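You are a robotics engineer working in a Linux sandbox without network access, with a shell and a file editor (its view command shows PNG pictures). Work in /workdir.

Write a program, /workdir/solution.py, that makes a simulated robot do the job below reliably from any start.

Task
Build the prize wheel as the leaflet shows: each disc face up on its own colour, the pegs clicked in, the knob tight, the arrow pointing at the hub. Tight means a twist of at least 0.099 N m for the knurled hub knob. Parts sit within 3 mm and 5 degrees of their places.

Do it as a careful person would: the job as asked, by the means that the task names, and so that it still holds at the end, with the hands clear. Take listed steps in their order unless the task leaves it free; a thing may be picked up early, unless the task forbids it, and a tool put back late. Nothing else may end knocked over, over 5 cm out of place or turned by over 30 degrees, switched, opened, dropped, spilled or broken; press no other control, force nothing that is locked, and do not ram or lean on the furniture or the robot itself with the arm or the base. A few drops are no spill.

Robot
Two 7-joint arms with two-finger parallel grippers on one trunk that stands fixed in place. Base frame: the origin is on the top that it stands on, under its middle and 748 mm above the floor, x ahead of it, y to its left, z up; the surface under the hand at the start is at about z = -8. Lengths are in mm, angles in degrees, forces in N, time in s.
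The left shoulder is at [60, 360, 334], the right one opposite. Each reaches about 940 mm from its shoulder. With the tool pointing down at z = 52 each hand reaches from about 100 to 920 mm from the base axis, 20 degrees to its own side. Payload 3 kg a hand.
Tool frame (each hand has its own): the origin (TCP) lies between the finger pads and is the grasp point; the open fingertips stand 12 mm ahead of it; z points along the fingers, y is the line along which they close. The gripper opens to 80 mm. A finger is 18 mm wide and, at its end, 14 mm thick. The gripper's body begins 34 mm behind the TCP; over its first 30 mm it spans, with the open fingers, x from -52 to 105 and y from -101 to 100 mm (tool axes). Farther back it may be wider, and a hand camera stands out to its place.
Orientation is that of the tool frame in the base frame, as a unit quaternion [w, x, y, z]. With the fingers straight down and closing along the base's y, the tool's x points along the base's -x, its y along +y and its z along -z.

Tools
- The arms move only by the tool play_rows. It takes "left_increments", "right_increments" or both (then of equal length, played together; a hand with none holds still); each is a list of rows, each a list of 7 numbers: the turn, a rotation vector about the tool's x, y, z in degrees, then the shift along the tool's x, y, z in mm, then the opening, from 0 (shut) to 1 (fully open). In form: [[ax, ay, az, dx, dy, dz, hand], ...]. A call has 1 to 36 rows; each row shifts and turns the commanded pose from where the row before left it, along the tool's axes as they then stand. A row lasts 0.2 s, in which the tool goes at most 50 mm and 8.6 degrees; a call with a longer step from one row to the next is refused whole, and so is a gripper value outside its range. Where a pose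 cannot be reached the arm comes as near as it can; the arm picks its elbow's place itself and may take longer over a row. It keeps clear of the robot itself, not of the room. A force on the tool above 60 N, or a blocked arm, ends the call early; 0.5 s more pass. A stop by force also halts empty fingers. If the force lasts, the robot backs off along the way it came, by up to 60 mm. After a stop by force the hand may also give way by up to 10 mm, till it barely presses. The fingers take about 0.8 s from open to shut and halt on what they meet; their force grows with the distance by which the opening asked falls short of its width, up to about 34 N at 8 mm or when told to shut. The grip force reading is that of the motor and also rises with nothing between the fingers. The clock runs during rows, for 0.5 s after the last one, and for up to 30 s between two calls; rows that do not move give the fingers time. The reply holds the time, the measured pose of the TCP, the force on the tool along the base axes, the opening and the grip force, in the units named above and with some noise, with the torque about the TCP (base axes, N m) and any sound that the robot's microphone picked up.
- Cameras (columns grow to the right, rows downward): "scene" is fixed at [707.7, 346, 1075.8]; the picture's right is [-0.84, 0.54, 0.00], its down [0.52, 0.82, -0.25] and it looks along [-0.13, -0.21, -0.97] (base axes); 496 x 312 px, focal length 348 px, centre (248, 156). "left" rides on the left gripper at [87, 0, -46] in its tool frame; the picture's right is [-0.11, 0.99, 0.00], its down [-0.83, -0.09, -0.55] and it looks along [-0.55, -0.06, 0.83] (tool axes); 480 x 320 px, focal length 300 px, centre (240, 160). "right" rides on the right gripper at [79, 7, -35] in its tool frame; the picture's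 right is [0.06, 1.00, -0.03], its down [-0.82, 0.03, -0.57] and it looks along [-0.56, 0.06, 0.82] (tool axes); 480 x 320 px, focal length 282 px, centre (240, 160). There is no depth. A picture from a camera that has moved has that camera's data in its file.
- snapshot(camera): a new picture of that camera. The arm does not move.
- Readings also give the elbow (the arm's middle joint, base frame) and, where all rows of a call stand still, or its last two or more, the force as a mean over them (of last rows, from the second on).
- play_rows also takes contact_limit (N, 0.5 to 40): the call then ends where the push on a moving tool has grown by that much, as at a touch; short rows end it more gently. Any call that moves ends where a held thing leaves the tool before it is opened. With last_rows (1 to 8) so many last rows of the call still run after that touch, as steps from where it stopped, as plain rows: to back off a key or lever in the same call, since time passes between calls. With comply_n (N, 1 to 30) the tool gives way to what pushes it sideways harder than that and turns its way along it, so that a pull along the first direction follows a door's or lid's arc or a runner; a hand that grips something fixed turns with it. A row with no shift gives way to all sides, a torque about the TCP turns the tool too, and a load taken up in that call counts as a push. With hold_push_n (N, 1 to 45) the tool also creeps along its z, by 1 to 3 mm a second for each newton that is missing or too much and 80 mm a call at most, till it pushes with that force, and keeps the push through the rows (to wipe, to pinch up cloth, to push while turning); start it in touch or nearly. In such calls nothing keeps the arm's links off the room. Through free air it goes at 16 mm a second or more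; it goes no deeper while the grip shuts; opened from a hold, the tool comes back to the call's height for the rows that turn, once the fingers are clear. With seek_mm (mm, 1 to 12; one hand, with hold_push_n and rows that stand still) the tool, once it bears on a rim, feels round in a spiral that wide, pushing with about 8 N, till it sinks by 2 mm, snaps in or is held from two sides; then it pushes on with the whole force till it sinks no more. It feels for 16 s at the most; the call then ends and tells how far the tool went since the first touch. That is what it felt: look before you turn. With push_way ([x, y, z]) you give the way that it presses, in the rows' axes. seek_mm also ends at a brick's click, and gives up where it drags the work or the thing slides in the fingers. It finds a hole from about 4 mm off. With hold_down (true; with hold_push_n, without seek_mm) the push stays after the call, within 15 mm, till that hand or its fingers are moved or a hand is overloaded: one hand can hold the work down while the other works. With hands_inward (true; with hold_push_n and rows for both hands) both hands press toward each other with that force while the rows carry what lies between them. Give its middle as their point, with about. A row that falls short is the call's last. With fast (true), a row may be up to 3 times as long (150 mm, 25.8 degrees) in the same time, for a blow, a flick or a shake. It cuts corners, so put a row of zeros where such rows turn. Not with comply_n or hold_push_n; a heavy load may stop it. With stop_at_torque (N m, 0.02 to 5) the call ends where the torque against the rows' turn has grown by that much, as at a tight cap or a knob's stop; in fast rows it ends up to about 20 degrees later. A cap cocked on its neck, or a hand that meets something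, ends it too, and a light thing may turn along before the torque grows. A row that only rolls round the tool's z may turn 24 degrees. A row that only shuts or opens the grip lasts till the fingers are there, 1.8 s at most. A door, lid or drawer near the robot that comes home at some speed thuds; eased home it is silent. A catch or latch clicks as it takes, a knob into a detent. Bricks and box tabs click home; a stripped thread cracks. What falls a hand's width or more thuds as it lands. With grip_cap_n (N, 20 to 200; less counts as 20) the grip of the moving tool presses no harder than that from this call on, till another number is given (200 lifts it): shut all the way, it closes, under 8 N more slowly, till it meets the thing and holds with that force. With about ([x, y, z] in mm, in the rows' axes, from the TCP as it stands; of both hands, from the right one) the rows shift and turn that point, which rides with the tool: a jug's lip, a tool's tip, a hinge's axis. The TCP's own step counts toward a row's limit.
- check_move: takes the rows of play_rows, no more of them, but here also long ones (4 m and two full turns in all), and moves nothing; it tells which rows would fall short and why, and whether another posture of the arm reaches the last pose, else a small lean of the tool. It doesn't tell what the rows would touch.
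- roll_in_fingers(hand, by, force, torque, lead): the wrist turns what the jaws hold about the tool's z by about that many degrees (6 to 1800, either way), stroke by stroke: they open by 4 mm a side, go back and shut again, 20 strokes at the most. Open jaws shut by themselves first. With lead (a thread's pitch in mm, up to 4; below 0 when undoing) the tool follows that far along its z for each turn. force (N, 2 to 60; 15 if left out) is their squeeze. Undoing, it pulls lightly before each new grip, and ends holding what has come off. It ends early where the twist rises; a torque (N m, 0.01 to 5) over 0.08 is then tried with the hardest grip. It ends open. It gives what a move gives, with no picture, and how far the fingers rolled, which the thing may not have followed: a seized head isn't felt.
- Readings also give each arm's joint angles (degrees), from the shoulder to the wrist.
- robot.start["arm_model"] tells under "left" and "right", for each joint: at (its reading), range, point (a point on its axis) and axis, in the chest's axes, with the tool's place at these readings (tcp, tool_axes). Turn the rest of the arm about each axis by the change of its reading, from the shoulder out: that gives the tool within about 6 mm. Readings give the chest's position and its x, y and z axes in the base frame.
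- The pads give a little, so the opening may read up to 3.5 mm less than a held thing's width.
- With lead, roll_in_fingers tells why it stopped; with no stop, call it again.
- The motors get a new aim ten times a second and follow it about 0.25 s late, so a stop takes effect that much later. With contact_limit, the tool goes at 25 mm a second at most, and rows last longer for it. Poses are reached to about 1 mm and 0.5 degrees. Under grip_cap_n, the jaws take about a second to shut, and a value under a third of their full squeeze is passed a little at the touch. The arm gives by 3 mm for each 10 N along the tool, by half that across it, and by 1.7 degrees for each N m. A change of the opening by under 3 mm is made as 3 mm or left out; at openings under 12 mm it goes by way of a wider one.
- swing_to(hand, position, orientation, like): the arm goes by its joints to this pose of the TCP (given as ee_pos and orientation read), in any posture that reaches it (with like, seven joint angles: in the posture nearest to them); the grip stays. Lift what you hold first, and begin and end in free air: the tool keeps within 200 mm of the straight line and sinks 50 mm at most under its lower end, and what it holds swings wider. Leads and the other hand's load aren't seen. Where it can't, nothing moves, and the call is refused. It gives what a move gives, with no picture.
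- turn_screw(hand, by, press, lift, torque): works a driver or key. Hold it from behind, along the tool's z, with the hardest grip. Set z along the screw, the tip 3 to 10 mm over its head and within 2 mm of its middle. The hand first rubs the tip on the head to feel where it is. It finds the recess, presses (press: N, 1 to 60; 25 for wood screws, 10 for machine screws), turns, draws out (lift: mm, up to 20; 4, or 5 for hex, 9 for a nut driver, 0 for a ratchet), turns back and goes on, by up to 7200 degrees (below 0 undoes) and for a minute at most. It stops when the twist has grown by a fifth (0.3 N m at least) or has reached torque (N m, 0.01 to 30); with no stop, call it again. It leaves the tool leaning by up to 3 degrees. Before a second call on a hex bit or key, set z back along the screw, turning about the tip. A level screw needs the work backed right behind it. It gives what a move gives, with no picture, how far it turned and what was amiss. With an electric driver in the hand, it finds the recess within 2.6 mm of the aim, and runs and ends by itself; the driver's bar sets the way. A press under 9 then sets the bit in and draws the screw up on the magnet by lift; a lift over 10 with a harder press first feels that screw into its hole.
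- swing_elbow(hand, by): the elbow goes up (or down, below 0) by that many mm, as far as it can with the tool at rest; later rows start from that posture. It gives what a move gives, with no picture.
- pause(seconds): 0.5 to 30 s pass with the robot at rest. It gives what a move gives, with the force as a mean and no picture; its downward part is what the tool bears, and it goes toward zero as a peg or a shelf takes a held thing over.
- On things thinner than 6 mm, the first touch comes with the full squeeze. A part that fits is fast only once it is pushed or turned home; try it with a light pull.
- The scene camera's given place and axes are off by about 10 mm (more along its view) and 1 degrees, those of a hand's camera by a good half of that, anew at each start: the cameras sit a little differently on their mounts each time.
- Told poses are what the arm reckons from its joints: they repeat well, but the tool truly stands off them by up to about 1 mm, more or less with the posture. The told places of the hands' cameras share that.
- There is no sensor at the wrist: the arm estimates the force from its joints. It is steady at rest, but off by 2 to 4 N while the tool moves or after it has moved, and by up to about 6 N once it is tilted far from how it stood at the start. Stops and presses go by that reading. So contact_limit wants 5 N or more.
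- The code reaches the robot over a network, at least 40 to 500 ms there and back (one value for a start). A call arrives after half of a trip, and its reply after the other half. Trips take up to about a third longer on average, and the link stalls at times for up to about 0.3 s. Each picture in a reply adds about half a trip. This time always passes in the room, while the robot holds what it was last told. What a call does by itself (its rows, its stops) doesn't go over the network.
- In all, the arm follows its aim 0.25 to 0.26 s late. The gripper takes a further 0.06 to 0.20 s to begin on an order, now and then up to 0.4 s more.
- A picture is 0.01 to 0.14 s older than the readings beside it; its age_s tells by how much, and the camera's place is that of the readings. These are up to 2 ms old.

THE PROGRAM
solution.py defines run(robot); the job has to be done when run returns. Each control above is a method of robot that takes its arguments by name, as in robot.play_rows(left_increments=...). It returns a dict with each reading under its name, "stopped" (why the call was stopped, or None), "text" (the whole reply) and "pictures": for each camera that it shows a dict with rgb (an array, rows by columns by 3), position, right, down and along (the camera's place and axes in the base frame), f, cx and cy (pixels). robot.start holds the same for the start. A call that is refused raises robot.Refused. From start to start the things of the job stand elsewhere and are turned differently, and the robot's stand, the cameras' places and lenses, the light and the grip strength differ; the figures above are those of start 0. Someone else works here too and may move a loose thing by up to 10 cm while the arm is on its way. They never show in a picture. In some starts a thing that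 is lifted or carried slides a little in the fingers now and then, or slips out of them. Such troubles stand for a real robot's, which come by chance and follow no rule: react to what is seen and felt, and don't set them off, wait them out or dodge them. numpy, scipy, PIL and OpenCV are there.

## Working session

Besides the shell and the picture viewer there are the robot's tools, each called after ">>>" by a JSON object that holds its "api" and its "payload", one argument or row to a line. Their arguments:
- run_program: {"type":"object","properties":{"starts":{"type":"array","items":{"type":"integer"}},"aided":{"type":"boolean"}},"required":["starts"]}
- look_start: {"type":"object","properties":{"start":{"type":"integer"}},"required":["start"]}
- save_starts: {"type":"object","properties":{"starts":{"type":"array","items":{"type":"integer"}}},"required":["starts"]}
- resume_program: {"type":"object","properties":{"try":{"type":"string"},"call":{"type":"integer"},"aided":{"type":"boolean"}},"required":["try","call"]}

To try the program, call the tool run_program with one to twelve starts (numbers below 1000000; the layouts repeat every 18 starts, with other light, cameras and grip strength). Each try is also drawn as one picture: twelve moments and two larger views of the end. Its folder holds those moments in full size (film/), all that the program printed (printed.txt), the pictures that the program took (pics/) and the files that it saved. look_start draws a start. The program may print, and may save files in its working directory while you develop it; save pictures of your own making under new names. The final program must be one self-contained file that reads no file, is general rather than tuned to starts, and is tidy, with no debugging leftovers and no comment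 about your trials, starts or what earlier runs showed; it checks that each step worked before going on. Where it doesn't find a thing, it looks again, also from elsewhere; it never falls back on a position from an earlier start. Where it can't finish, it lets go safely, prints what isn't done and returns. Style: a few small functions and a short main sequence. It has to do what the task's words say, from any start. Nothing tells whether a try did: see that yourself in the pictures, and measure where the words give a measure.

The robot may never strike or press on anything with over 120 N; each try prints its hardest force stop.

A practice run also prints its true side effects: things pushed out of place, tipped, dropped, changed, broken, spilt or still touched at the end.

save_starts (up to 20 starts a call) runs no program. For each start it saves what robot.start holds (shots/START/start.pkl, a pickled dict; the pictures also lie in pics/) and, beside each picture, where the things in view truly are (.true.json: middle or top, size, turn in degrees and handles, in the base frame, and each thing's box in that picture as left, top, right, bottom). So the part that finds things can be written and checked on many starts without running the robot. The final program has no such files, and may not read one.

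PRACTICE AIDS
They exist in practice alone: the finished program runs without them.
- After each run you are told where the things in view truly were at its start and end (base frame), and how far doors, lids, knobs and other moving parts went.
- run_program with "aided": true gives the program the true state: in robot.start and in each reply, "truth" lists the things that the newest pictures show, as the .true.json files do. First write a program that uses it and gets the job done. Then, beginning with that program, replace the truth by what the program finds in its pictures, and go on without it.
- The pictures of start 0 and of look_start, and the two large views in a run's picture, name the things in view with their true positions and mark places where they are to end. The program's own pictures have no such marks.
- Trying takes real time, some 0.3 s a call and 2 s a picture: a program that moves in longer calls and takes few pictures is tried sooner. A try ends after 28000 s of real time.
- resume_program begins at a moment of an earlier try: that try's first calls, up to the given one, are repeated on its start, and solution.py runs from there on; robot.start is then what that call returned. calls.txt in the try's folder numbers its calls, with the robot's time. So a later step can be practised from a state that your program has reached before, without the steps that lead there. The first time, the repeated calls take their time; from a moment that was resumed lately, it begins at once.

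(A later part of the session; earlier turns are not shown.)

```bash
cd /workdir && cat src/a_geom.py src/c_parts.py
```

```text
import contextlib
import functools
import itertools
from dataclasses import dataclass, replace

import cv2
import numpy as np
from scipy import ndimage
from scipy.optimize import linear_sum_assignment
from scipy.spatial.transform import Rotation

X, Y, Z = np.eye(3)


class Mishap(Exception):
    """Something went wrong that another try may put right."""


def expect(condition, otherwise):
    if not condition:
        raise Mishap(otherwise)


# ---------------------------------------------------------------- geometry

def unit(v):
    return v / (np.linalg.norm(v, axis=-1, keepdims=True) + 1e-12)


def shift(*offset):
    """Poses are 4 x 4 matrices; this one only shifts."""
    pose = np.eye(4)
    pose[:3, 3] = np.hstack(offset)
    return pose


def turn(degrees):
    """The pose that only turns, by a rotation vector."""
    pose = np.eye(4)
    pose[:3, :3] = cv2.Rodrigues(np.radians(np.asarray(degrees, float)))[0]
    return pose


def turn_of(pose):
    return Rotation.from_matrix(pose[:3, :3]).as_rotvec(degrees=True)


def inverse(pose):
    return np.linalg.inv(pose)


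def moved(pose, points):
    return np.asarray(points) @ pose[:3, :3].T + pose[:3, 3]


def polar(radius, degrees):
    angle = np.radians(degrees)
    return np.stack([radius * np.cos(angle), radius * np.sin(angle)], -1)


def bearing_of(v):
    return np.degrees(np.arctan2(v[1], v[0]))


def wrapped(degrees):
    return (degrees + 180) % 360 - 180


def at_height(xy, z):
    xy = np.asarray(xy, float)
    return np.concatenate([xy, 0 * xy[..., :1] + z], -1)


class Circle:
    def __init__(self, radius, centre=(0, 0)):
        self.radius, self.centre = radius, np.array(centre, float)

    def distance(self, xy):
        return np.hypot(xy[..., 0] - self.centre[0], xy[..., 1] - self.centre[1]) - self.radius

    def rim(self, gap):
        """Points round the outline, and the outward normals there."""
        normal = polar(1, np.linspace(0, 360, int(2 * np.pi * self.radius / gap) + 2, endpoint=False))
        return self.centre + self.radius * normal, normal

    def corners(self, eye):
        """Where an upright wall on this outline shows an upright edge to the eye."""
        away = eye - self.centre
        spread = np.degrees(np.arccos(min(1, self.radius / (np.linalg.norm(away) + 1e-9))))
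        normal = polar(1, bearing_of(away) + np.array([-spread, spread]))
        return self.centre + self.radius * normal, normal


class Polygon:
    def __init__(self, points):
        self.points = np.array(points, float)
        self.sides = np.roll(self.points, -1, 0) - self.points
        self.normals = unit(self.sides)[:, ::-1] * [1, -1]

    def distance(self, xy):
        x, y = xy[..., :1] - self.points[:, 0], xy[..., 1:] - self.points[:, 1]
        dx, dy = self.sides.T
        along = np.clip((x * dx + y * dy) / (dx ** 2 + dy ** 2), 0, 1)
        gap = np.sqrt(((x - along * dx) ** 2 + (y - along * dy) ** 2).min(-1))
        crossings = (((y >= 0) != (y >= dy)) & ((x * dy - y * dx) * dy < 0)).sum(-1)
        return np.where(crossings % 2, -gap, gap)

    def rim(self, gap):
        ends = np.r_[0, np.cumsum(np.linalg.norm(self.sides, axis=1))]
        place = np.interp(np.arange(gap / 2, ends[-1], gap), ends, np.arange(len(ends)))
        side = place.astype(int)
        return self.points[side] + (place - side)[:, None] * self.sides[side], self.normals[side]

    def corners(self, eye):
        before = np.roll(self.normals, 1, 0)
        sharp = (before * self.normals).sum(1) < .3
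        return self.points[sharp], unit(before + self.normals)[sharp]


def square(side):
    return rectangle(-side / 2, side / 2, -side / 2, side / 2)


def rectangle(x0, x1, y0, y1):
    return Polygon([(x0, y0), (x1, y0), (x1, y1), (x0, y1)])


class Prism:
    """An upright piece of a part: an outline, maybe with a hole, between two heights.

    Its edges are looked for in pictures at points a gap apart; with no gap, they are not.
    Rough edges serve to find a thing, but not to measure it.
    """

    def __init__(self, outline, foot, top, hole=None, gap=None, rough=False):
        self.outline, self.foot, self.top, self.hole, self.gap, self.rough = outline, foot, top, hole, gap, rough

    def distance(self, points):
        flat = self.outline.distance(points[..., :2])
        if self.hole:
            flat = np.maximum(flat, -self.hole.distance(points[..., :2]))
        tall = np.maximum(self.foot - points[..., 2], points[..., 2] - self.top)
        return np.where(np.minimum(flat, tall) > 0, np.hypot(flat, tall), np.maximum(flat, tall))

    def skin(self, gap=6):
        """Points on its walls."""
        xy = np.vstack([self.outline.rim(gap)[0], self.outline.corners(1e3 * X[:2])[0]])
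        heights = np.linspace(self.foot, self.top, int(self.top - self.foot) // 20 + 2)
        return np.vstack([at_height(xy, z) for z in heights])

    def edges(self, eye):
        """Rows of point, tangent, outward direction and whether it is a contour to the eye."""
        rows = []
        for outline, sign in [(self.outline, 1)] + [(self.hole, -1)] * bool(self.hole):
            xy, normal = outline.rim(self.gap)
            wall_seen = ((eye[:2] - xy) * normal).sum(1) * sign > 0
            for z, up in (self.top, 1), (self.foot, -1):
                contour = wall_seen != ((eye[2] - z) * up > 0)
                rows.append(np.column_stack([at_height(xy, z), at_height(normal[:, ::-1] * [-1, 1], 0),
                                             at_height(sign * normal, up), contour]))
        heights = np.arange(self.foot + self.gap / 2, self.top, self.gap)
        for xy, normal in zip(*self.outline.corners(eye[:2])):
            rows.append(np.reshape([[*xy, z, 0, 0, 1, *normal, 0, True] for z in heights], (-1, 10)))
        return np.vstack(rows)


# ---------------------------------------------------------------- the kit

DOWN = turn(180 * Y)


def colour(rgb):
    soft = 120 * np.log(rgb + 20)
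    return 3 * soft - 2 * soft.mean(-1, keepdims=True)


def whiteness(rgb):
    return rgb.min(-1, keepdims=True)


def darkness(rgb):
    return -rgb.max(-1, keepdims=True)


def brassiness(rgb):
    return 150 * (rgb[..., :1] - rgb[..., 2:]) / (rgb[..., :1] + rgb[..., 2:] + 15)


def redness(rgb):
    return 150 * (rgb[..., :1] - rgb[..., 1:2]) / (rgb[..., :1] + rgb[..., 1:2] + 15)


def spun(step, full=360):
    return [turn(Z * angle) for angle in np.arange(0, full, step)]


def from_above(height, step=15, leans=(0,)):
    """Poses of the tool round an upright axis; leaning ones are raised so that the fingers reach no lower."""
    return [pose @ shift(0, 0, height + min(3, abs(lean) / 8)) @ turn(Y * lean) @ DOWN for pose in spun(step) for lean in leans]


@dataclass(eq=False)
class Part:
    """A kind of thing at its nominal size.

    rests are the poses in which it can lie on a level top. tone turns a picture into one in which
    the part's outline shows: a single channel in which the part is the brighter side, or colours.
    sure is the certainty from which a find counts. grips are the tool's poses that take it, across width.
    Its colour is either pale or within hues.
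    """
    name: str
    prisms: list
    rests: list = (np.eye(4),)
    tone: callable = colour
    sure: float = .2
    grips: list = ()
    width: float = 0
    pale: bool = False
    hues: tuple = (-180, 180)

    def __post_init__(self):
        self.skin = np.vstack([prism.skin() for prism in self.prisms])
        self.middle = (self.skin.min(0) + self.skin.max(0)) / 2
        self.radius = np.linalg.norm(self.skin, axis=1).max()


@dataclass(eq=False)
class Thing:
    """A part where it is. load holds the things that sit on it; score tells how surely it was found."""
    part: Part
    pose: np.ndarray
    size: float = 1
    load: tuple = ()
    hue: float = 0
    score: float = 0
    face_down: bool = False

    @property
    def place(self):
        return self.pose[:3, 3]

    @property
    def middle(self):
        return self.at(self.part.middle)

    @property
    def tilt(self):
        return np.degrees(np.arccos(np.clip(self.pose[2, 2], -1, 1)))

    @property
    def lying(self):
        return self.part in (PEG, POST) and 40 < self.tilt < 140

    def at(self, points):
        return moved(self.pose, self.size * np.asarray(points))

    def frame(self, pose):
        return self.pose @ shift((self.size - 1) * pose[:3, 3]) @ pose

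    def fitting(self, part, pose):
        """A thing that sits on this one at the given pose."""
        return Thing(part, self.frame(pose), self.size)

    def local(self, points):
        return (points - self.place) @ self.pose[:3, :3] / self.size

    def after(self, motion):
        return replace(self, pose=motion @ self.pose, load=tuple(thing.after(motion) for thing in self.load))

    def twisted(self, yaws):
        return [self.after(self.pose @ turn(Z * yaw) @ inverse(self.pose)) for yaw in yaws]

    def distance(self, points):
        local = self.local(points)
        own = [self.size * prism.distance(local) for prism in self.part.prisms]
        return np.min(own + [thing.distance(points) for thing in self.load], 0)

    def edges(self, eye, fine):
        """The rows of Prism.edges that can be seen from there."""
        prisms = [prism for prism in self.part.prisms if prism.rough and not fine]
        prisms = prisms or [prism for prism in self.part.prisms if prism.gap and not prism.rough]
        rows = np.vstack([prism.edges(self.local(eye)) for prism in prisms])
        if self.part.tone is not colour:
            rows = rows[rows[:, 9] > 0]
        points = self.at(rows[:, :3])[:, None]
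        rays = points + unit(eye - points) * np.geomspace(.6, 50, 14)[:, None]
        return rows[self.distance(rays).min(1) > -.1]


RINGS = polar(64, np.arange(0, 360, 60))
SOCKETS = polar(94, np.arange(30, 360, 60))
SPOKE = rectangle(20, 85, -.8, .8).points
CORNER = np.array([98., 98.])
ARROW_SIDE = np.vstack([(54.5, .3), polar(13, np.linspace(46, 142, 6)), (-35.7, 13)])

STAND = Part("stand", [Prism(square(240), -18, 0, gap=8), Prism(Circle(6), 0, 57), Prism(Circle(17, CORNER), 0, 12)],
             [shift(0, 0, 18) @ pose for pose in spun(2.5, 90)], darkness)
SPINDLE = Part("spindle", [Prism(Circle(6), 13, 48, gap=2), Prism(Circle(3.7), 48, 57, gap=1)], sure=.15)
MORTISE = Part("post's socket", [Prism(Circle(17), 0, 12, square(16.6), gap=2)], spun(10, 90))
BOARD = Part("board", [Prism(rectangle(-160, 160, -120, 120), 0, 12, gap=10)], spun(2, 180), sure=.1)
HOLDER = Part("peg holder", [Prism(Circle(8.5), 0, 8.6, Circle(3.5), gap=2)])
WHEEL = Part("wheel", [Prism(Circle(105), -8, 0), Prism(Circle(17), 0, 28), Prism(Circle(103.8), -.01, 0, Circle(100.9), gap=6)]
             + [Prism(Circle(25.7, xy), 0, 4, Circle(22.7, xy), gap=7, rough=True) for xy in RINGS]
             + [Prism(Circle(7.2, xy), 0, 8.4) for xy in SOCKETS]
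             + [Prism(Polygon(SPOKE @ polar(1, angle + np.array([0, 90]))), -.01, 0, gap=5) for angle in range(30, 360, 60)],
             [shift(0, 0, 8) @ pose for pose in spun(5, 60)], whiteness, .25, from_above(20), 34)
BEARING = Part("bearing", [Prism(Circle(27), 0, 12, Circle(6.4), gap=3)], sure=.3, grips=from_above(15), width=54, pale=True)
KNOB = Part("knob", [Prism(Circle(15.7), 0, 14, gap=2), Prism(Circle(12.6), 14, 17)], tone=brassiness,
            grips=from_above(14.5), width=31.4, hues=(8, 55))
DISC = Part("disc", [Prism(Circle(21.8), 0, 14.5, gap=3)], sure=.3, grips=from_above(17.5, 15, range(0, 49, 12)), width=43.6)
PEG = Part("peg", [Prism(Circle(6), -9, 16, gap=1.6), Prism(Circle(2.5), -16.6, -9, gap=1.2)],
           [shift(0, 0, 17.3), shift(0, 0, 17) @ DOWN] + [shift(0, 0, 6) @ pose @ turn(90 * Y) for pose in spun(15)],
           grips=from_above(13), width=12, pale=True)
POST = Part("post", [Prism(square(16), 0, 60, gap=4), Prism(square(10), 60, 74, gap=2.5)],
            spun(10, 90) + [shift(0, 0, 8) @ pose @ turn(90 * Y) @ shift(0, 0, -37) for pose in spun(8)],
            sure=.12, grips=from_above(52, 90), width=16, hues=(8, 45))
ARROW = Part("arrow", [Prism(Polygon(np.vstack([ARROW_SIDE, ARROW_SIDE[::-1] * [1, -1]])), 0, 12, square(10.5), gap=3.5)],
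             spun(10), redness, grips=[turn(Z * yaw) @ grip for yaw in (0, -20, 20) for grip in from_above(14, 180, range(0, 49, 12))], width=26, hues=(-12, 12))

SEATS = {DISC: [shift(xy, 0) for xy in RINGS], PEG: [turn(Z * bearing_of(xy)) @ shift(94, 0, 17.4) for xy in SOCKETS]}
KNOB_SEAT, POST_SEAT, ARROW_SEAT = shift(0, 0, 28.7), shift(0, 0, .5), shift(0, 0, 60)
```

```bash
cd /workdir && cat src/f_bench.py
```

```text
# ---------------------------------------------------------------- the bench

FLAT, FREE = (3, 3, 0, 0, 0, 8), (3, 3, 3, 10, 10, 8)
FRONT_RIGHT = (630, -330), (610, -180), (630, -40)
BACK_RIGHT = (420, -330), (440, -170), (450, 0)
FRONT_LEFT = (640, 180), (600, 310), (640, 450)
BACK_LEFT = (430, 220), (370, 350), (420, 470)


def leaflet_gaps(points):
    """The leaflet leans just in front of the trunk; how far the points are above its room, and how far beside it."""
    return points[:, 2] - np.interp(points[:, 0], (170, 330), (260, -30)), abs(points[:, 1] - 45) - 250


def tipped(thing, angle, direction):
    return thing.after(shift(thing.middle) @ turn(at_height(polar(angle, direction), 0)) @ shift(-thing.middle))


class Bench:
    """The hands and what is known of the things: fixtures by their names, and the parts that still lie about."""

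    def __init__(self, robot):
        self.hands = self.left, self.right = Hand(robot, "left"), Hand(robot, "right")
        self.robot, self.size, self.table, self.scene_error = robot, 1, 0, None
        self.fixed, self.loose, self.filled, self.tight = {}, [], {DISC: [], PEG: []}, False
        self.busy, self.doubt, self.hues = self.right, None, None
        self.chosen, self.failed, self.missed = [], [], set()

    def other(self, hand):
        return self.left if hand is self.right else self.right

    def hand_at(self, place):
        return self.left if place[1] > 60 and self.hues is not None else self.right

    def things(self):
        return [*self.fixed.values(), *self.loose]

    def move_stand(self, spindle_xy):
        change = shift(spindle_xy - self.fixed["spindle"].place[:2], 0)
        self.fixed = {name: thing if thing.part is BOARD else thing.after(change) for name, thing in self.fixed.items()}

    def gaps(self, points):
        """How far each point is from the nearest thing."""
        gaps = np.minimum(points[:, 2] - self.table, np.maximum(*leaflet_gaps(points)))
        for thing in self.things():
            near = np.linalg.norm(points - thing.place, axis=1) < thing.part.radius + 30
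            if near.any():
                gaps[near] = np.minimum(gaps[near], thing.distance(points[near]))
        return gaps

    def crowding(self, hand, pose, span):
        """By how many millimetres the hand would lack room."""
        fingers, body = (self.gaps(moved(pose, cloud)) for cloud in (np.vstack(hand.fingers(span)), hand.body()))
        return 2 * max(0, 2 - fingers.min()) + max(0, 6 - body.min()) + np.exp(-abs(fingers) / 5).mean() + np.exp(-abs(body) / 20).max()

    def choose(self, hand, poses, costs=0, spans=None):
        """The index of the pose that is in easy reach, has room, takes little turning and hasn't failed before."""
        costs = costs + np.array([(difference(pose, hand.pose) + difference(pose, shift(pose[:3, 3]) @ DOWN)) / 2500
                                  + sum(np.exp(-difference(pose, other) / 25) for other in self.failed) for pose in poses])
        best, lowest = None, np.inf
        for index in np.argsort(costs):
            pose, cost = poses[index], costs[index]
            if cost < lowest:
                cost += self.crowding(hand, pose, spans[index] if spans else hand.span)
            for height in 0, 60:
                if cost < lowest:
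                    cost += hand.joints.strain(hand.posture(raised(pose, height))) / 2
            if cost < lowest:
                best, lowest = index, cost - .05
        expect(best is not None, "a place is out of reach")
        self.chosen.append(poses[best])
        return best

    def headroom(self, points):
        """How far the points stand above everything that is near them."""
        above, beside = leaflet_gaps(points)
        tops = np.maximum(self.table + 35, (points[:, 2] - above) * (beside < 0))
        for thing in self.things() + [piece for base in self.things() for piece in base.load]:
            for prism in thing.part.prisms:
                near = prism.outline.distance(thing.local(at_height(points[:, :2], thing.place[2]))[:, :2]) < 35
                near &= np.linalg.norm((points - thing.place)[:, :2], axis=1) < thing.part.radius + 35
                tops[near] = np.maximum(tops[near], thing.at(prism.skin())[:, 2].max())
        return (points[:, 2] - tops).min()

    def travel(self, hand, goal, alone=True):
        other = self.other(hand)
        if alone and other.sign * (other.pose - goal)[1, 3] < 380:
            self.park(other)
        if abs(hand.angles[2]) > 30 and goal[2, 3] > self.table + 160:
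            hand.unwind(self.table + 200)
        path = hand.path(goal)
        cloud = np.vstack([*hand.fingers(hand.span), hand.body(), *hand.load()])
        self.busy = hand
        hand.fly(path, [pose[2, 3] + 12 - self.headroom(moved(pose, cloud)) for pose in path])

    def park(self, hand):
        pose = shift(480, hand.sign * 470 + 60, 240) @ DOWN
        if difference(hand.pose, pose) > 20:
            self.travel(hand, pose, alone=False)

    def look(self, hand, target, distance, slant, yaw=0):
        """A view of the target, from as near to the given direction as the hand can get."""
        changes = np.array(list(itertools.product((0, 50, 100), range(-180, 180, 20), range(-80, 81, 40))))
        poses = [hand.viewpoint(target, distance + farther, yaw + aside, slant, roll) for farther, aside, roll in changes]
        self.travel(hand, poses[self.choose(hand, poses, abs(changes) @ [.03, .03, .004])])
        return hand.snap()[0]

    def look_round(self, hand, target, distance=185):
        return [self.look(hand, target, distance, 38, yaw) for yaw in (-55, 55)]

    def bases(self):
        return [thing for thing in self.things() if thing.part in (STAND, WHEEL)]

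    def levels(self, xy):
        return [np.r_[xy, self.table + height * self.size] for height in (0, 12.2)]

    def guesses(self, part, xy, reach):
        """How the part may rest near this spot; only one that went missing may be on the stand or the wheel, or be a lying post."""
        if part not in self.missed:
            return [guess for guess in resting(part, self.size, self.levels(xy)) if part is PEG or not guess.lying]
        tops = [np.r_[xy, base.place[2]] for base in self.bases() if base.distance(np.r_[xy, base.place[2]]) <= reach + 1]
        return resting(part, self.size, self.levels(xy) + tops)

    def is_new(self, thing, views):
        """Whether a find is not a picture in the leaflet, a known thing over again, an empty ring, or a piece of the stand or the wheel."""
        if np.max(leaflet_gaps(thing.middle[None])) < -10:
            return False
        twins = [other for other in self.loose if other.part is thing.part]
        if thing.part is DISC and emblem(thing, views) < EMBLEM:
            twins += [self.fixed["wheel"].fitting(DISC, seat) for seat in SEATS[DISC]]
        column = thing.middle + np.outer(range(-15, 50, 5), Z)
        return all(twin.distance(column).min() > 1 for twin in twins) and all(base.distance(column[3:]).min() > 1 for base in self.bases())

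    def gave_trouble(self, thing):
        return sum(np.linalg.norm(pose[:2, 3] - thing.middle[:2]) < 20 for pose in self.failed)

    def scan(self, spots, parts):
        """Look down on the spots and note the parts round them; gives the views."""
        views = [self.look(self.hand_at(spot), (*spot, self.table), 275, 5) for spot in spots]
        low, high = np.min(spots, 0) - 90, np.max(spots, 0) + 90
        grid = list(itertools.product(*(np.linspace(a, b, int((b - a) / 88) + 2) for a, b in zip(low, high))))
        for part in parts:
            self.loose = [thing for thing in self.loose
                          if thing.part is not part or (thing.place[:2] < low).any() or (thing.place[:2] > high).any()]
            guesses = [guess for xy in grid for guess in self.guesses(part, xy, 45)]
            for score, thing in hunt(guesses, views, 45, 4.5 if part in (WHEEL, ARROW) else 2.5, FLAT, 40):
                if score > .75 * part.sure and self.is_new(thing, views):
                    self.loose.append(replace(thing, hue=disc_hue(thing, views), score=score))
        return views

    def find_board(self, name, views, guesses, reach):
        for _, guess in search(guesses, views, reach, 4)[:1]:
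            self.fixed[name] = fit(guess, views, (3, 3, 0, 0, 0, 2))

    def inspect(self, guess, views):
        """How the part truly lies, level or leaning, or None if it isn't there."""
        for _, level in hunt(self.guesses(guess.part, guess.middle[:2], 0), views, 20, 2, FLAT, 6)[:1]:
            thing = best_fit([level] + [tipped(level, 20, direction) for direction in range(0, 360, 45)], views, FREE)
            if (support(thing, views) < 1.1 * support(level, views)
                    or abs(thing.tilt - level.tilt) < 5 and abs(thing.place[2] - level.place[2]) < 2.5):
                thing = level
            if certainty(thing, views) > thing.part.sure:
                return replace(thing, hue=disc_hue(thing, views), score=guess.score,
                               face_down=emblem(thing, views) < EMBLEM if thing.part is DISC else thing.tilt > 140)
        return None

    def find(self, part, count=1):
        """Look until so many of the part are known; gives one of them, seen closely, and those views."""
        here = np.clip(self.fixed["stand"].place[:2] if self.doubt is None else self.doubt, (400, -400), (660, 500))
        zones = [FRONT_RIGHT, BACK_RIGHT] + [FRONT_LEFT, BACK_LEFT] * (self.hues is not None)
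        zones = sorted(zones, key=lambda zone: -np.linalg.norm(zone[1] - here)) + [here + polar(45, np.array([0, 120, 240]))]
        while True:
            known = [thing for thing in self.loose if thing.part is part]
            if self.doubt is not None or zones and sum(not self.gave_trouble(thing) for thing in known) < count:
                self.doubt = None
                self.missed.add(part)
                self.scan(zones.pop(), [part])
                continue
            expect(known, f"no {part.name} is to be seen")
            guess = max(known, key=lambda thing: thing.score - .1 * self.gave_trouble(thing))
            views = self.look_round(self.hand_at(guess.place), guess.middle, 240 if part is WHEEL else 185)
            self.loose.remove(guess)
            self.loose = [other for other in self.loose if other.score > 1.3 * other.part.sure
                          or np.linalg.norm(other.middle - guess.middle) > 70 or certainty(other, views) > .75 * other.part.sure]
            thing = self.inspect(guess, views)
            if thing:
                return thing, views
```

```bash
cd /workdir && cat src/g_skills.py
```

```text
# ---------------------------------------------------------------- taking and placing

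ABREAST = 9 + 3 + FINGERTIP  # how near one hand's grasp point may come to the other's, from the side


def lying_grip(rod, along, yaw):
    """The tool's pose over a lying peg or post; with no yaw, its head points away from the hand's camera."""
    axis = rod.pose[:3, 2]
    side = unit(np.cross(Z, axis))
    pose = shift(rod.middle)
    pose[:3, :3] = np.c_[axis, side, np.cross(axis, side)]
    return pose @ shift(along, 0, 7.8) @ turn(Z * yaw) @ DOWN


def grips_on(thing):
    """The ways to take the thing, each as the tool's pose, the opening and a cost."""
    width = thing.size * thing.part.width
    if not thing.lying:
        return [(thing.frame(DOWN @ grip if thing.tilt > 90 else grip), width + room, 3 * grip[2, 2] - room / 12) for grip in thing.part.grips for room in (14, 6)]
    ready = [(lying_grip(thing, 17 * thing.size - ABREAST, 0), width + room, 1 - room / 10) for room in (10, 4)]
    across = [(lying_grip(thing, along, yaw), width + 5, 2.5) for along in range(-9, 16, 3) for yaw in (0, 180)]
    askew = [(lying_grip(thing, 0, yaw) @ shift(aside * X), abs(polar(thing.size, yaw)) @ [12, 32] + 6, 3.2 + abs(aside) / 20)
             for yaw in range(0, 360, 10) for aside in range(-8, 9, 4)]
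    return ready + across + askew * (thing.part is PEG)


def best_grip(bench, hand, thing, aim=None):
    """The best way to take the thing; with an aim, one that also lets the hand put it into that pose."""
    poses, openings, costs = zip(*grips_on(thing))
    later = [] if aim is None else [aim @ inverse(thing.pose) @ pose for pose in poses]
    strains = [min(9, hand.joints.strain(hand.posture(pose)) + bench.crowding(hand, pose, openings[0])) for pose in later]
    index = bench.choose(hand, poses, np.add(costs, strains or 0), openings)
    return poses[index], openings[index]


def grasp(hand, thing, grip, depth, up=Z):
    hand.close_in(raised(grip, depth, up), up)
    hand.feel_to(grip, up)
    expect(hand.short_of(grip, up) < 3, f"the fingers met something beside the {thing.part.name}")
    hand.grip(thing)
    hand.move(raised(hand.pose, 24, up), stride=8)


def pick(bench, thing, views, aim=None):
    """Pick the thing up with the hand that has just looked at it."""
    hand = bench.busy
    grip, hand.opening = best_grip(bench, hand, thing, aim)
    expect(bench.crowding(hand, grip, hand.opening) < 25, f"the hand has no room to take the {thing.part.name}")
    up = Z if thing.lying else thing.pose[:3, 2] * np.sign(thing.pose[2, 2])
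    depth = (thing.at(thing.part.skin) @ up).max() - (moved(grip, FINGER) @ up).min() + 3
    bench.loose.append(thing)
    bench.travel(hand, raised(grip, depth + 35, up))
    bench.loose.remove(thing)
    view = hand.snap()[0]
    seen = fit(thing, views + [view, view], FLAT if thing.part.rests[1:] else FLAT[:2])
    expect(support(seen, [view]) > .5 * support(thing, views), f"the {thing.part.name} is no longer where it was")
    grasp(hand, seen, seen.pose @ inverse(thing.pose) @ grip, depth, up)


def holder(bench):
    return next((hand for hand in bench.hands if hand.held), None)


def let_go(hand, rise=30):
    hand.open(hand.width + 9)
    hand.move(raised(hand.pose, rise))


def leave(bench, hand):
    """Let go of the held thing where it is, to take it anew."""
    bench.loose.append(replace(hand.held.after(hand.pose), score=1))
    let_go(hand)


def free_spot(bench, near, radius):
    """A level spot with so much room on it, and with room for the gripper above it."""
    patch = at_height(np.vstack([polar(r, np.arange(0, 360, 20)) for r in np.arange(10, radius + 25, 12)]), 0)
    room = np.vstack([patch + 4 * Z, at_height(polar(125, np.arange(0, 360, 10)), 25)])
    spots = [spot for xy in itertools.product(range(420, 641, 20), range(-360, 461, 20)) for spot in bench.levels(xy)]
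    return min(spots, key=lambda spot: np.linalg.norm(spot - near) / 300
               + np.sum(bench.gaps(spot + room) < 3) + np.sum(bench.gaps(spot + patch - 4 * Z) > 0))


def lay_down(bench, hand):
    """Set the held thing down nearby, turned so that it is easily taken again."""
    held = hand.held
    spot = free_spot(bench, hand.pose[:3, 3], held.part.radius)
    resting_grip = shift(0, 0, hand.load()[0][:, 2].max()) @ DOWN if held.lying else inverse(held.frame(inverse(held.part.rests[0])))
    poses = [shift(spot) @ pose @ resting_grip for pose in spun(15)]
    goal = poses[bench.choose(hand, poses, [-2 * (pose @ held.pose)[0, 2] for pose in poses])]
    bench.travel(hand, raised(goal, 12))
    hand.feel_to(raised(goal, -15))
    leave(bench, hand)


def hand_over(bench, giver, tilt, spot):
    """The giver tilts the thing's top toward the other hand, which takes it from there."""
    taker, sign, held = bench.other(giver), giver.sign, giver.held
    reach = 10 if held.part is DISC else ABREAST + held.middle[0]
    offers = [shift(spot[0], spot[1] * sign, bench.table + spot[2] + more) @ turn(-tilt * sign * X) @ turn(-90 * sign * Z) @ DOWN
              for more in (0, 25, 55)]
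    bench.travel(giver, offers[bench.choose(giver, offers, np.arange(3))], alone=False)
    meeting = giver.pose @ shift(held.middle) @ turn(2 * tilt * Y) @ turn(-90 * sign * Z) @ shift(-reach * Z)
    up, taker.opening = -meeting[:3, 2], giver.width + 15
    bench.travel(taker, raised(meeting, 65, up), alone=False)
    taker.close_in(raised(meeting, np.ptp(held.part.skin[:, 2]) / 2 - reach + 17, up), up)
    taker.feel_to(meeting, up)
    taker.grip(replace(held, pose=taker.pose @ shift(0, 0, reach + taker.short_of(meeting, up)) @ DOWN
                       @ shift(-held.size * held.part.middle), face_down=False))
    giver.open(giver.width + 15)
    taker.move(raised(taker.pose, 65, up))
    giver.move(giver.pose @ shift(-30 * Z))
    return taker


def first_to_move(bench, thing):
    """The thing itself or, where the fingers have no room round it, the neighbour that hems it in."""
    skin = thing.at(thing.part.skin)
    near = [other for other in bench.loose if other.distance(skin).min() < 18 and other.score > other.part.sure]
    if not near or bench.crowding(bench.busy, *best_grip(bench, bench.busy, thing)) < 4:
        return thing
    bench.loose[bench.loose.index(near[0])] = thing
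    return near[0]


def take(bench, part, count=1, aim=None):
    """Gives the hand that holds one of the part, the right way up and from above."""
    for _ in range(5):
        if not holder(bench):
            thing, views = bench.find(part, count)
            first = first_to_move(bench, thing)
            pick(bench, first, views, aim if first is thing else None)
        hand = holder(bench)
        held = hand.held
        if held.part is part and not held.lying:
            return hand_over(bench, hand, 90, (520, 130, 220)) if held.face_down else hand
        if held.part is part and held.pose[0, 2] < -.99 and held.middle[0] < -4:
            return hand_over(bench, hand, 45, (500, 300, 115))
        lay_down(bench, hand)
    raise Mishap(f"the {part.name} cannot be taken from above")


def hover(bench, hand, base, seats, height):
    """Carry the held thing over its seat on the base and look at both; gives the tool's pose in which it would sit."""
    goals = [base.frame(seat) @ inverse(hand.held.pose) for seat in seats]
    index = bench.choose(hand, goals)
    bench.travel(hand, raised(goals[index], height))
    view, own = hand.snap()
    if hand.held.part is ARROW:
        hand.held = best_fit(hand.held.twisted(range(-15, 16, 5)), [own], (1, .5, 1, 0, 0, 6))
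    elif hand.held.part is POST:
        hand.held = fit(hand.held, [own], (1, 1))
    if base.part is not POST and hand.held.part is not WHEEL:
        base = fit(base, [view], (2, 2, 0, 0, 0, 2 * (base.part is WHEEL)))
        expect(support(base, [view]) > .6 * base.part.sure, f"the {base.part.name} is no longer where it was")
    return base.frame(seats[index]) @ inverse(hand.held.pose)


def lower(hand, goal, entry):
    """Come down on the goal from above its entry; gives by how much the tool stops above it."""
    hand.close_in(raised(goal, entry + 3))
    hand.feel_to(raised(goal, -6))
    return hand.short_of(goal)


def seat(hand, goal, entry, play):
    """Lower the held thing into its seat, feeling for it where it lands on the rim, and let go."""
    lower(hand, goal, entry)
    for reach in 2, 4:
        if hand.short_of(goal) > play:
            hand.feel_to(goal)
        if hand.short_of(goal) > play:
            hand.seek(reach)
    expect(abs(hand.short_of(goal)) < play, f"the {hand.held.part.name} did not go home")
    let_go(hand, 35)


def sits(thing, views):
    """Whether the views show the thing where it ought to be."""
    seen = fit(thing, views, (2, 2, 2))
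    return np.linalg.norm(seen.place - thing.place) < 3 and certainty(seen, views) > .8 * thing.part.sure
```

```bash
cd /workdir && cat src/h_steps.py
```

```text
# ---------------------------------------------------------------- getting to know the bench

def best(found, part):
    expect(found and found[0][0] > part.sure, f"the {part.name} is not to be seen")
    return found[0][1]


def circle_wheel(bench, hand, target):
    ways = (300, 35, -70), (165, 25, -10), (215, 10, 60), (205, 42, 140)
    return [bench.look(hand, target, distance, slant, yaw - 40 * (hand is bench.left)) for distance, slant, yaw in ways]


def measure_wheel(bench):
    """The wheel tells the kit's size, the table's height and how the right camera sits."""
    hand = bench.right
    view = bench.look(hand, (500, -240, 0), 400, 0)
    places = [place for xy in itertools.product((430, 530), (-300, -200))
              for place in along_sight(view, np.r_[xy, 5.], range(-48, 49, 16))]
    wheel = best(hunt(resting(WHEEL, 1, places), [view], 70, 5, (9, 9, 9, 0, 0, 3)), WHEEL)
    views = [view] + circle_wheel(bench, hand, (*wheel.place[:2], 25))
    wheel = calibrate(wheel, views, 20, 5)
    bench.size, bench.table = wheel.size, wheel.place[2] - 20.2 * wheel.size
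    bench.loose.append(wheel)
    views += bench.scan(FRONT_RIGHT, (BEARING, KNOB, POST))
    guesses = [Thing(BOARD, shift(wheel.place[:2], bench.table) @ turn(Z * yaw) @ shift(45 * bench.size * X), bench.size)
               for yaw in range(-25, 26)]
    bench.find_board("right board", views, guesses, 4)


def find_stand(bench, hand):
    """Find the stand, its spindle and its socket for the post."""
    view = bench.look(hand, (500, 60, bench.table), 400, 0)
    stand = best(hunt(resting(STAND, bench.size, [(480, 60, bench.table)]), [view], 180, 5, (5, 5, 0, 0, 0, 3)), STAND)
    corners = [fit(stand.fitting(MORTISE, pose @ shift(CORNER, 0) @ turn(225 * Z)), [view], (1, 1, 0)) for pose in spun(90)]
    index = np.argmax([certainty(corner, [view]) for corner in corners])
    stand.pose = stand.pose @ spun(90)[index]
    bench.fixed.update(stand=stand, spindle=stand.fitting(SPINDLE, np.eye(4)), mortise=corners[index])


def stand_from_afar(bench):
    """Where the fixed camera sees the stand's middle, if it does."""
    picture = bench.robot.snapshot(camera="scene")["pictures"]["scene"]
    view = View(picture, camera_pose(picture), Lens(), [])
    found = hunt(bench.fixed["stand"].twisted(range(-45, 45, 3)), [view], 160, 5, (5, 5, 0, 0, 0, 3))
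    return found[0][1].place[:2] if found and found[0][0] > .6 * STAND.sure else np.full(2, np.nan)


def view_fixture(bench, hand, name):
    """Look closely at the spindle or the post's socket; gives the views."""
    for _ in range(2):
        if name in bench.fixed:
            views = bench.look_round(hand, bench.fixed[name].at([0, 0, 35]), 200)
            for _, guess in search([bench.fixed[name]], views, 30, 1.5)[:1]:
                seen = fit(guess, views, FLAT if guess.part is MORTISE else FLAT[:2])
                if support(seen, views) > seen.part.sure:
                    bench.fixed[name] = seen
                    return views
        find_stand(bench, hand)
    raise Mishap(f"the {name} is not to be seen")


def survey_left(bench):
    """Learn how the left camera sits, and find what lies on its side."""
    wheel = bench.fixed["wheel"]
    views = circle_wheel(bench, bench.left, wheel.at([0, 0, 10]))
    bench.fixed["wheel"] = wheel = calibrate(wheel, views, 0, 0)
    bench.hues = field_hues(wheel, views)
    views = bench.scan(BACK_LEFT, (DISC, ARROW)) + bench.scan(FRONT_LEFT[::-1], (DISC, ARROW, PEG))
    board = Thing(BOARD, shift(540, 350, bench.table), bench.size)
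    board.load = tuple(board.fitting(HOLDER, shift(x, y, 12)) for x in (65, 115) for y in (-90, -40, 10))
    bench.find_board("left board", views, board.twisted(range(-24, 25, 2)), 120)


def view_wheel(bench, hand):
    """Find the mounted wheel anew, as it turns freely; gives the views."""
    wheel = bench.fixed["wheel"]
    views = [bench.look(hand, wheel.at([0, 0, 5]), 260, 24, yaw) for yaw in (-60, 60)]
    for reach in 6, 110:
        for _, guess in search(wheel.twisted(range(-30, 30, 3)), views, reach, 3)[:1]:
            seen = fit(guess, views, FLAT)
            if support(seen, views) > WHEEL.sure:
                bench.move_stand(seen.place[:2])
                bench.fixed["wheel"] = seen
                return views
    raise Mishap("the wheel is not to be seen on its stand")


def still_there(thing, views):
    return emblem(thing, views) > EMBLEM if thing.part is DISC else support(fit(thing, views, (1, 1, 1)), views) > thing.part.sure


def take_stock(bench, hand):
    """Note which discs and pegs sit on the wheel."""
    views = view_wheel(bench, hand)
    wheel = bench.fixed["wheel"]
    hues = field_hues(wheel, views)
    wheel.pose = wheel.pose @ spun(60)[np.argmin([np.nansum(abs(wrapped(np.roll(hues, -k) - bench.hues))) for k in range(6)])]
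    for part, seats in SEATS.items():
        bench.filled[part] = [k for k in bench.filled[part] if hand.held or still_there(wheel.fitting(part, seats[k]), views)]
    wheel.load = wheel.fitting(KNOB, KNOB_SEAT), *(wheel.fitting(part, SEATS[part][k]) for part in SEATS for k in bench.filled[part])


# ---------------------------------------------------------------- the leaflet's steps

def bearing_is_on(bench):
    if not bench.things():
        measure_wheel(bench)
    views = view_fixture(bench, bench.right, "spindle")
    bench.scene_error = stand_from_afar(bench) - bench.fixed["spindle"].place[:2]
    return sits(bench.fixed["spindle"].fitting(BEARING, shift(0, 0, 1.2)), views)


def mount_bearing(bench):
    """The bearing slides the last bit by itself, as the spindle would meet the palm."""
    hand = take(bench, BEARING)
    tip = hover(bench, hand, bench.fixed["spindle"], [shift(0, 0, 57) @ pose for pose in spun(15)], 25)
    seat(hand, raised(tip, -40), 40, 12)


def wheel_is_on(bench):
    return "wheel" in bench.fixed and view_wheel(bench, bench.right)


def mount_wheel(bench):
    """The wheel blocks the hand's camera, so the fixed one has to tell whether the stand was moved meanwhile."""
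    hand, spindle = take(bench, WHEEL), bench.fixed["spindle"]
    goal = hover(bench, hand, spindle, [shift(0, 0, 21.3) @ pose for pose in spun(15)], 65)
    seen = stand_from_afar(bench) - bench.scene_error
    if np.linalg.norm(seen - spindle.place[:2]) > 5:
        bench.move_stand(seen)
        raise Mishap("the stand is no longer where it was")
    wheel = hand.held.after(goal)
    seat(hand, goal, 45 * bench.size, 15)
    bench.fixed["wheel"] = wheel


def knob_is_tight(bench):
    views = view_wheel(bench, bench.right)
    return bench.tight and still_there(bench.fixed["wheel"].fitting(KNOB, KNOB_SEAT), views)


def screw_knob(bench):
    hand = take(bench, KNOB)
    lower(hand, hover(bench, hand, bench.fixed["wheel"], [KNOB_SEAT @ pose for pose in spun(15)], 25), 10)
    hand.held = None
    for _ in range(5):
        bench.tight = "twist" in (hand.call("roll_in_fingers", hand=hand.side, by=1800, lead=1.25, torque=.16)["stopped"] or "")
        if bench.tight:
            break
    let_go(hand)
    expect(bench.tight, "the knob does not get tight")


def discs_are_in(bench):
    if bench.hues is None:
        survey_left(bench)
    take_stock(bench, bench.left)
    return len(bench.filled[DISC]) == 6


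def field_for(bench, disc, empty):
    """The field of the disc's colour; the other discs help to tell near colours apart."""
    hues = np.array([disc.hue] + [thing.hue for thing in bench.loose if thing.part is DISC][:len(empty) - 1])
    misfit = wrapped(hues[:, None] - bench.hues[empty]) ** 2
    misfit[1:] = np.minimum(misfit[1:], 200)
    return empty[linear_sum_assignment(misfit)[1][0]]


def place_disc(bench):
    """A disc that stops high is taken again a quarter turn round, which centres it over its ring."""
    empty = [k for k in range(6) if k not in bench.filled[DISC]]
    hand = take(bench, DISC, len(empty))
    field = field_for(bench, hand.held, empty)
    for play in 1, 1.5, 2:
        goal = hover(bench, hand, bench.fixed["wheel"], [SEATS[DISC][field] @ pose for pose in spun(15)], 25)
        disc, height = hand.held.after(goal), lower(hand, goal, 4)
        let_go(hand)
        if height < play:
            return bench.filled[DISC].append(field)
        grips = [disc.frame(grip) for grip in from_above(17.5) if abs(disc.frame(grip)[:3, 1] @ goal[:3, 1]) < .3]
        grasp(hand, disc, grips[bench.choose(hand, grips)], 18)
    raise Mishap("the disc does not sink into its ring")


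def pegs_are_in(bench):
    take_stock(bench, bench.busy)
    return len(bench.filled[PEG]) == 6


def press_head(hand, peg):
    """Click in with the shut fingers a peg that only went part of the way."""
    hand.open(0)
    height = lower(hand, raised(hand.pose, peg.at([0, 0, 17])[2] + FINGERTIP - hand.pose[2, 3]), 8)
    expect(height > -4, "the peg fell out of its socket")
    hand.click()
    hand.move(raised(hand.pose, 30))
    expect("snap" in hand.heard or height < 0, "the peg did not click in")


def place_peg(bench):
    hand = take(bench, PEG)
    wheel, hand.heard = bench.fixed["wheel"], ""
    socket = min(set(range(6)) - set(bench.filled[PEG]), key=lambda k: wheel.frame(SEATS[PEG][k])[1, 3])
    for offset in (0, 0), (1.7, 0), (-1.7, 0), (0, 1.4), (0, -1.4), (3, 0), (-3, 0):
        goal = hover(bench, hand, wheel, [SEATS[PEG][socket] @ pose for pose in spun(180)], 24) @ shift(offset, 0)
        touch = lower(hand, goal, 10)
        hand.click()
        if "snap" in hand.heard or hand.short_of(goal) < touch - 3.2:
            break
    else:
        raise Mishap("the peg does not go into its socket")
    let_go(hand, 40)
    if "snap" not in hand.heard:
        press_head(hand, wheel.fitting(PEG, SEATS[PEG][socket]))
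    bench.filled[PEG].append(socket)


def post_stands(bench):
    view_wheel(bench, bench.right)
    views = view_fixture(bench, bench.right, "mortise")
    mortise = bench.fixed["mortise"]
    mortise.pose = shift(mortise.place) @ turn(Z * bearing_of(bench.fixed["wheel"].place - mortise.place))
    post = mortise.fitting(POST, POST_SEAT)
    bench.fixed.pop("post", None)
    if sits(post, views):
        bench.fixed["post"] = post
    return "post" in bench.fixed


def set_post(bench):
    hand = take(bench, POST)
    seat(hand, hover(bench, hand, bench.fixed["mortise"], [POST_SEAT @ pose for pose in spun(90)], 45), 12, 5)
    bench.fixed["post"] = bench.fixed["mortise"].fitting(POST, POST_SEAT)


def arrow_points(bench):
    """Whether the arrow sits on the post and points at the hub; one that sits amiss is taken off again."""
    post = bench.fixed["post"]
    aim = post.fitting(ARROW, ARROW_SEAT)
    views = bench.look_round(bench.left, aim.place)
    arrow = best_fit(aim.twisted(range(-10, 11, 5)), views, (2, 2, 3, 2, 2, 6))
    if holder(bench) or certainty(arrow, views) < ARROW.sure:
        bench.fixed["post"] = fit(post, views, (1, 1))
        expect(sits(post, views) or post_stands(bench), "the post no longer stands")
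        return False
    if abs(bearing_of(arrow.local(bench.fixed["wheel"].place))) < 3.5 and abs(arrow.place[2] - aim.place[2]) < 2.8:
        bench.fixed["arrow"] = arrow
        return True
    pick(bench, arrow, views)
    return False


def fit_arrow(bench):
    post = bench.fixed["post"]
    hand = take(bench, ARROW, aim=post.frame(ARROW_SEAT))
    seat(hand, hover(bench, hand, post, [ARROW_SEAT], 40), 14, 5)


STEPS = [(BEARING, bearing_is_on, mount_bearing), (WHEEL, wheel_is_on, mount_wheel), (KNOB, knob_is_tight, screw_knob),
         (DISC, discs_are_in, place_disc), (PEG, pegs_are_in, place_peg), (DISC, discs_are_in, place_disc),
         (POST, post_stands, set_post), (ARROW, arrow_points, fit_arrow)]


def recover(bench, part, again):
    """Draw back after a mishap, and remember what not to try again and where to look for the part."""
    bench.failed += bench.chosen
    with contextlib.suppress(Mishap):
        bench.busy.move(bench.busy.pose @ shift(-30 * Z))
        if again and holder(bench) and part is not WHEEL:
            lay_down(bench, holder(bench))
    if not holder(bench):
        bench.doubt = bench.busy.pose[:2, 3]


def carry_out(bench, part, is_done, work):
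    mishaps = 0
    for _ in range(25):
        bench.chosen = []
        try:
            if is_done(bench):
                return True
            work(bench)
            bench.failed, mishaps = [], 0
        except Mishap as mishap:
            print("Mishap:", mishap)
            mishaps += 1
            recover(bench, part, mishaps % 2 == 0)
            if mishaps > 5:
                break
    return False


def run(robot):
    bench = Bench(robot)
    for index, step in enumerate(STEPS):
        if not carry_out(bench, *step):
            print("Not done:", ", ".join(part.name for part, _, _ in STEPS[index:]))
            break
    for hand in bench.hands:
        with contextlib.suppress(Mishap):
            if hand.held:
                lay_down(bench, hand)
            bench.park(hand)
```

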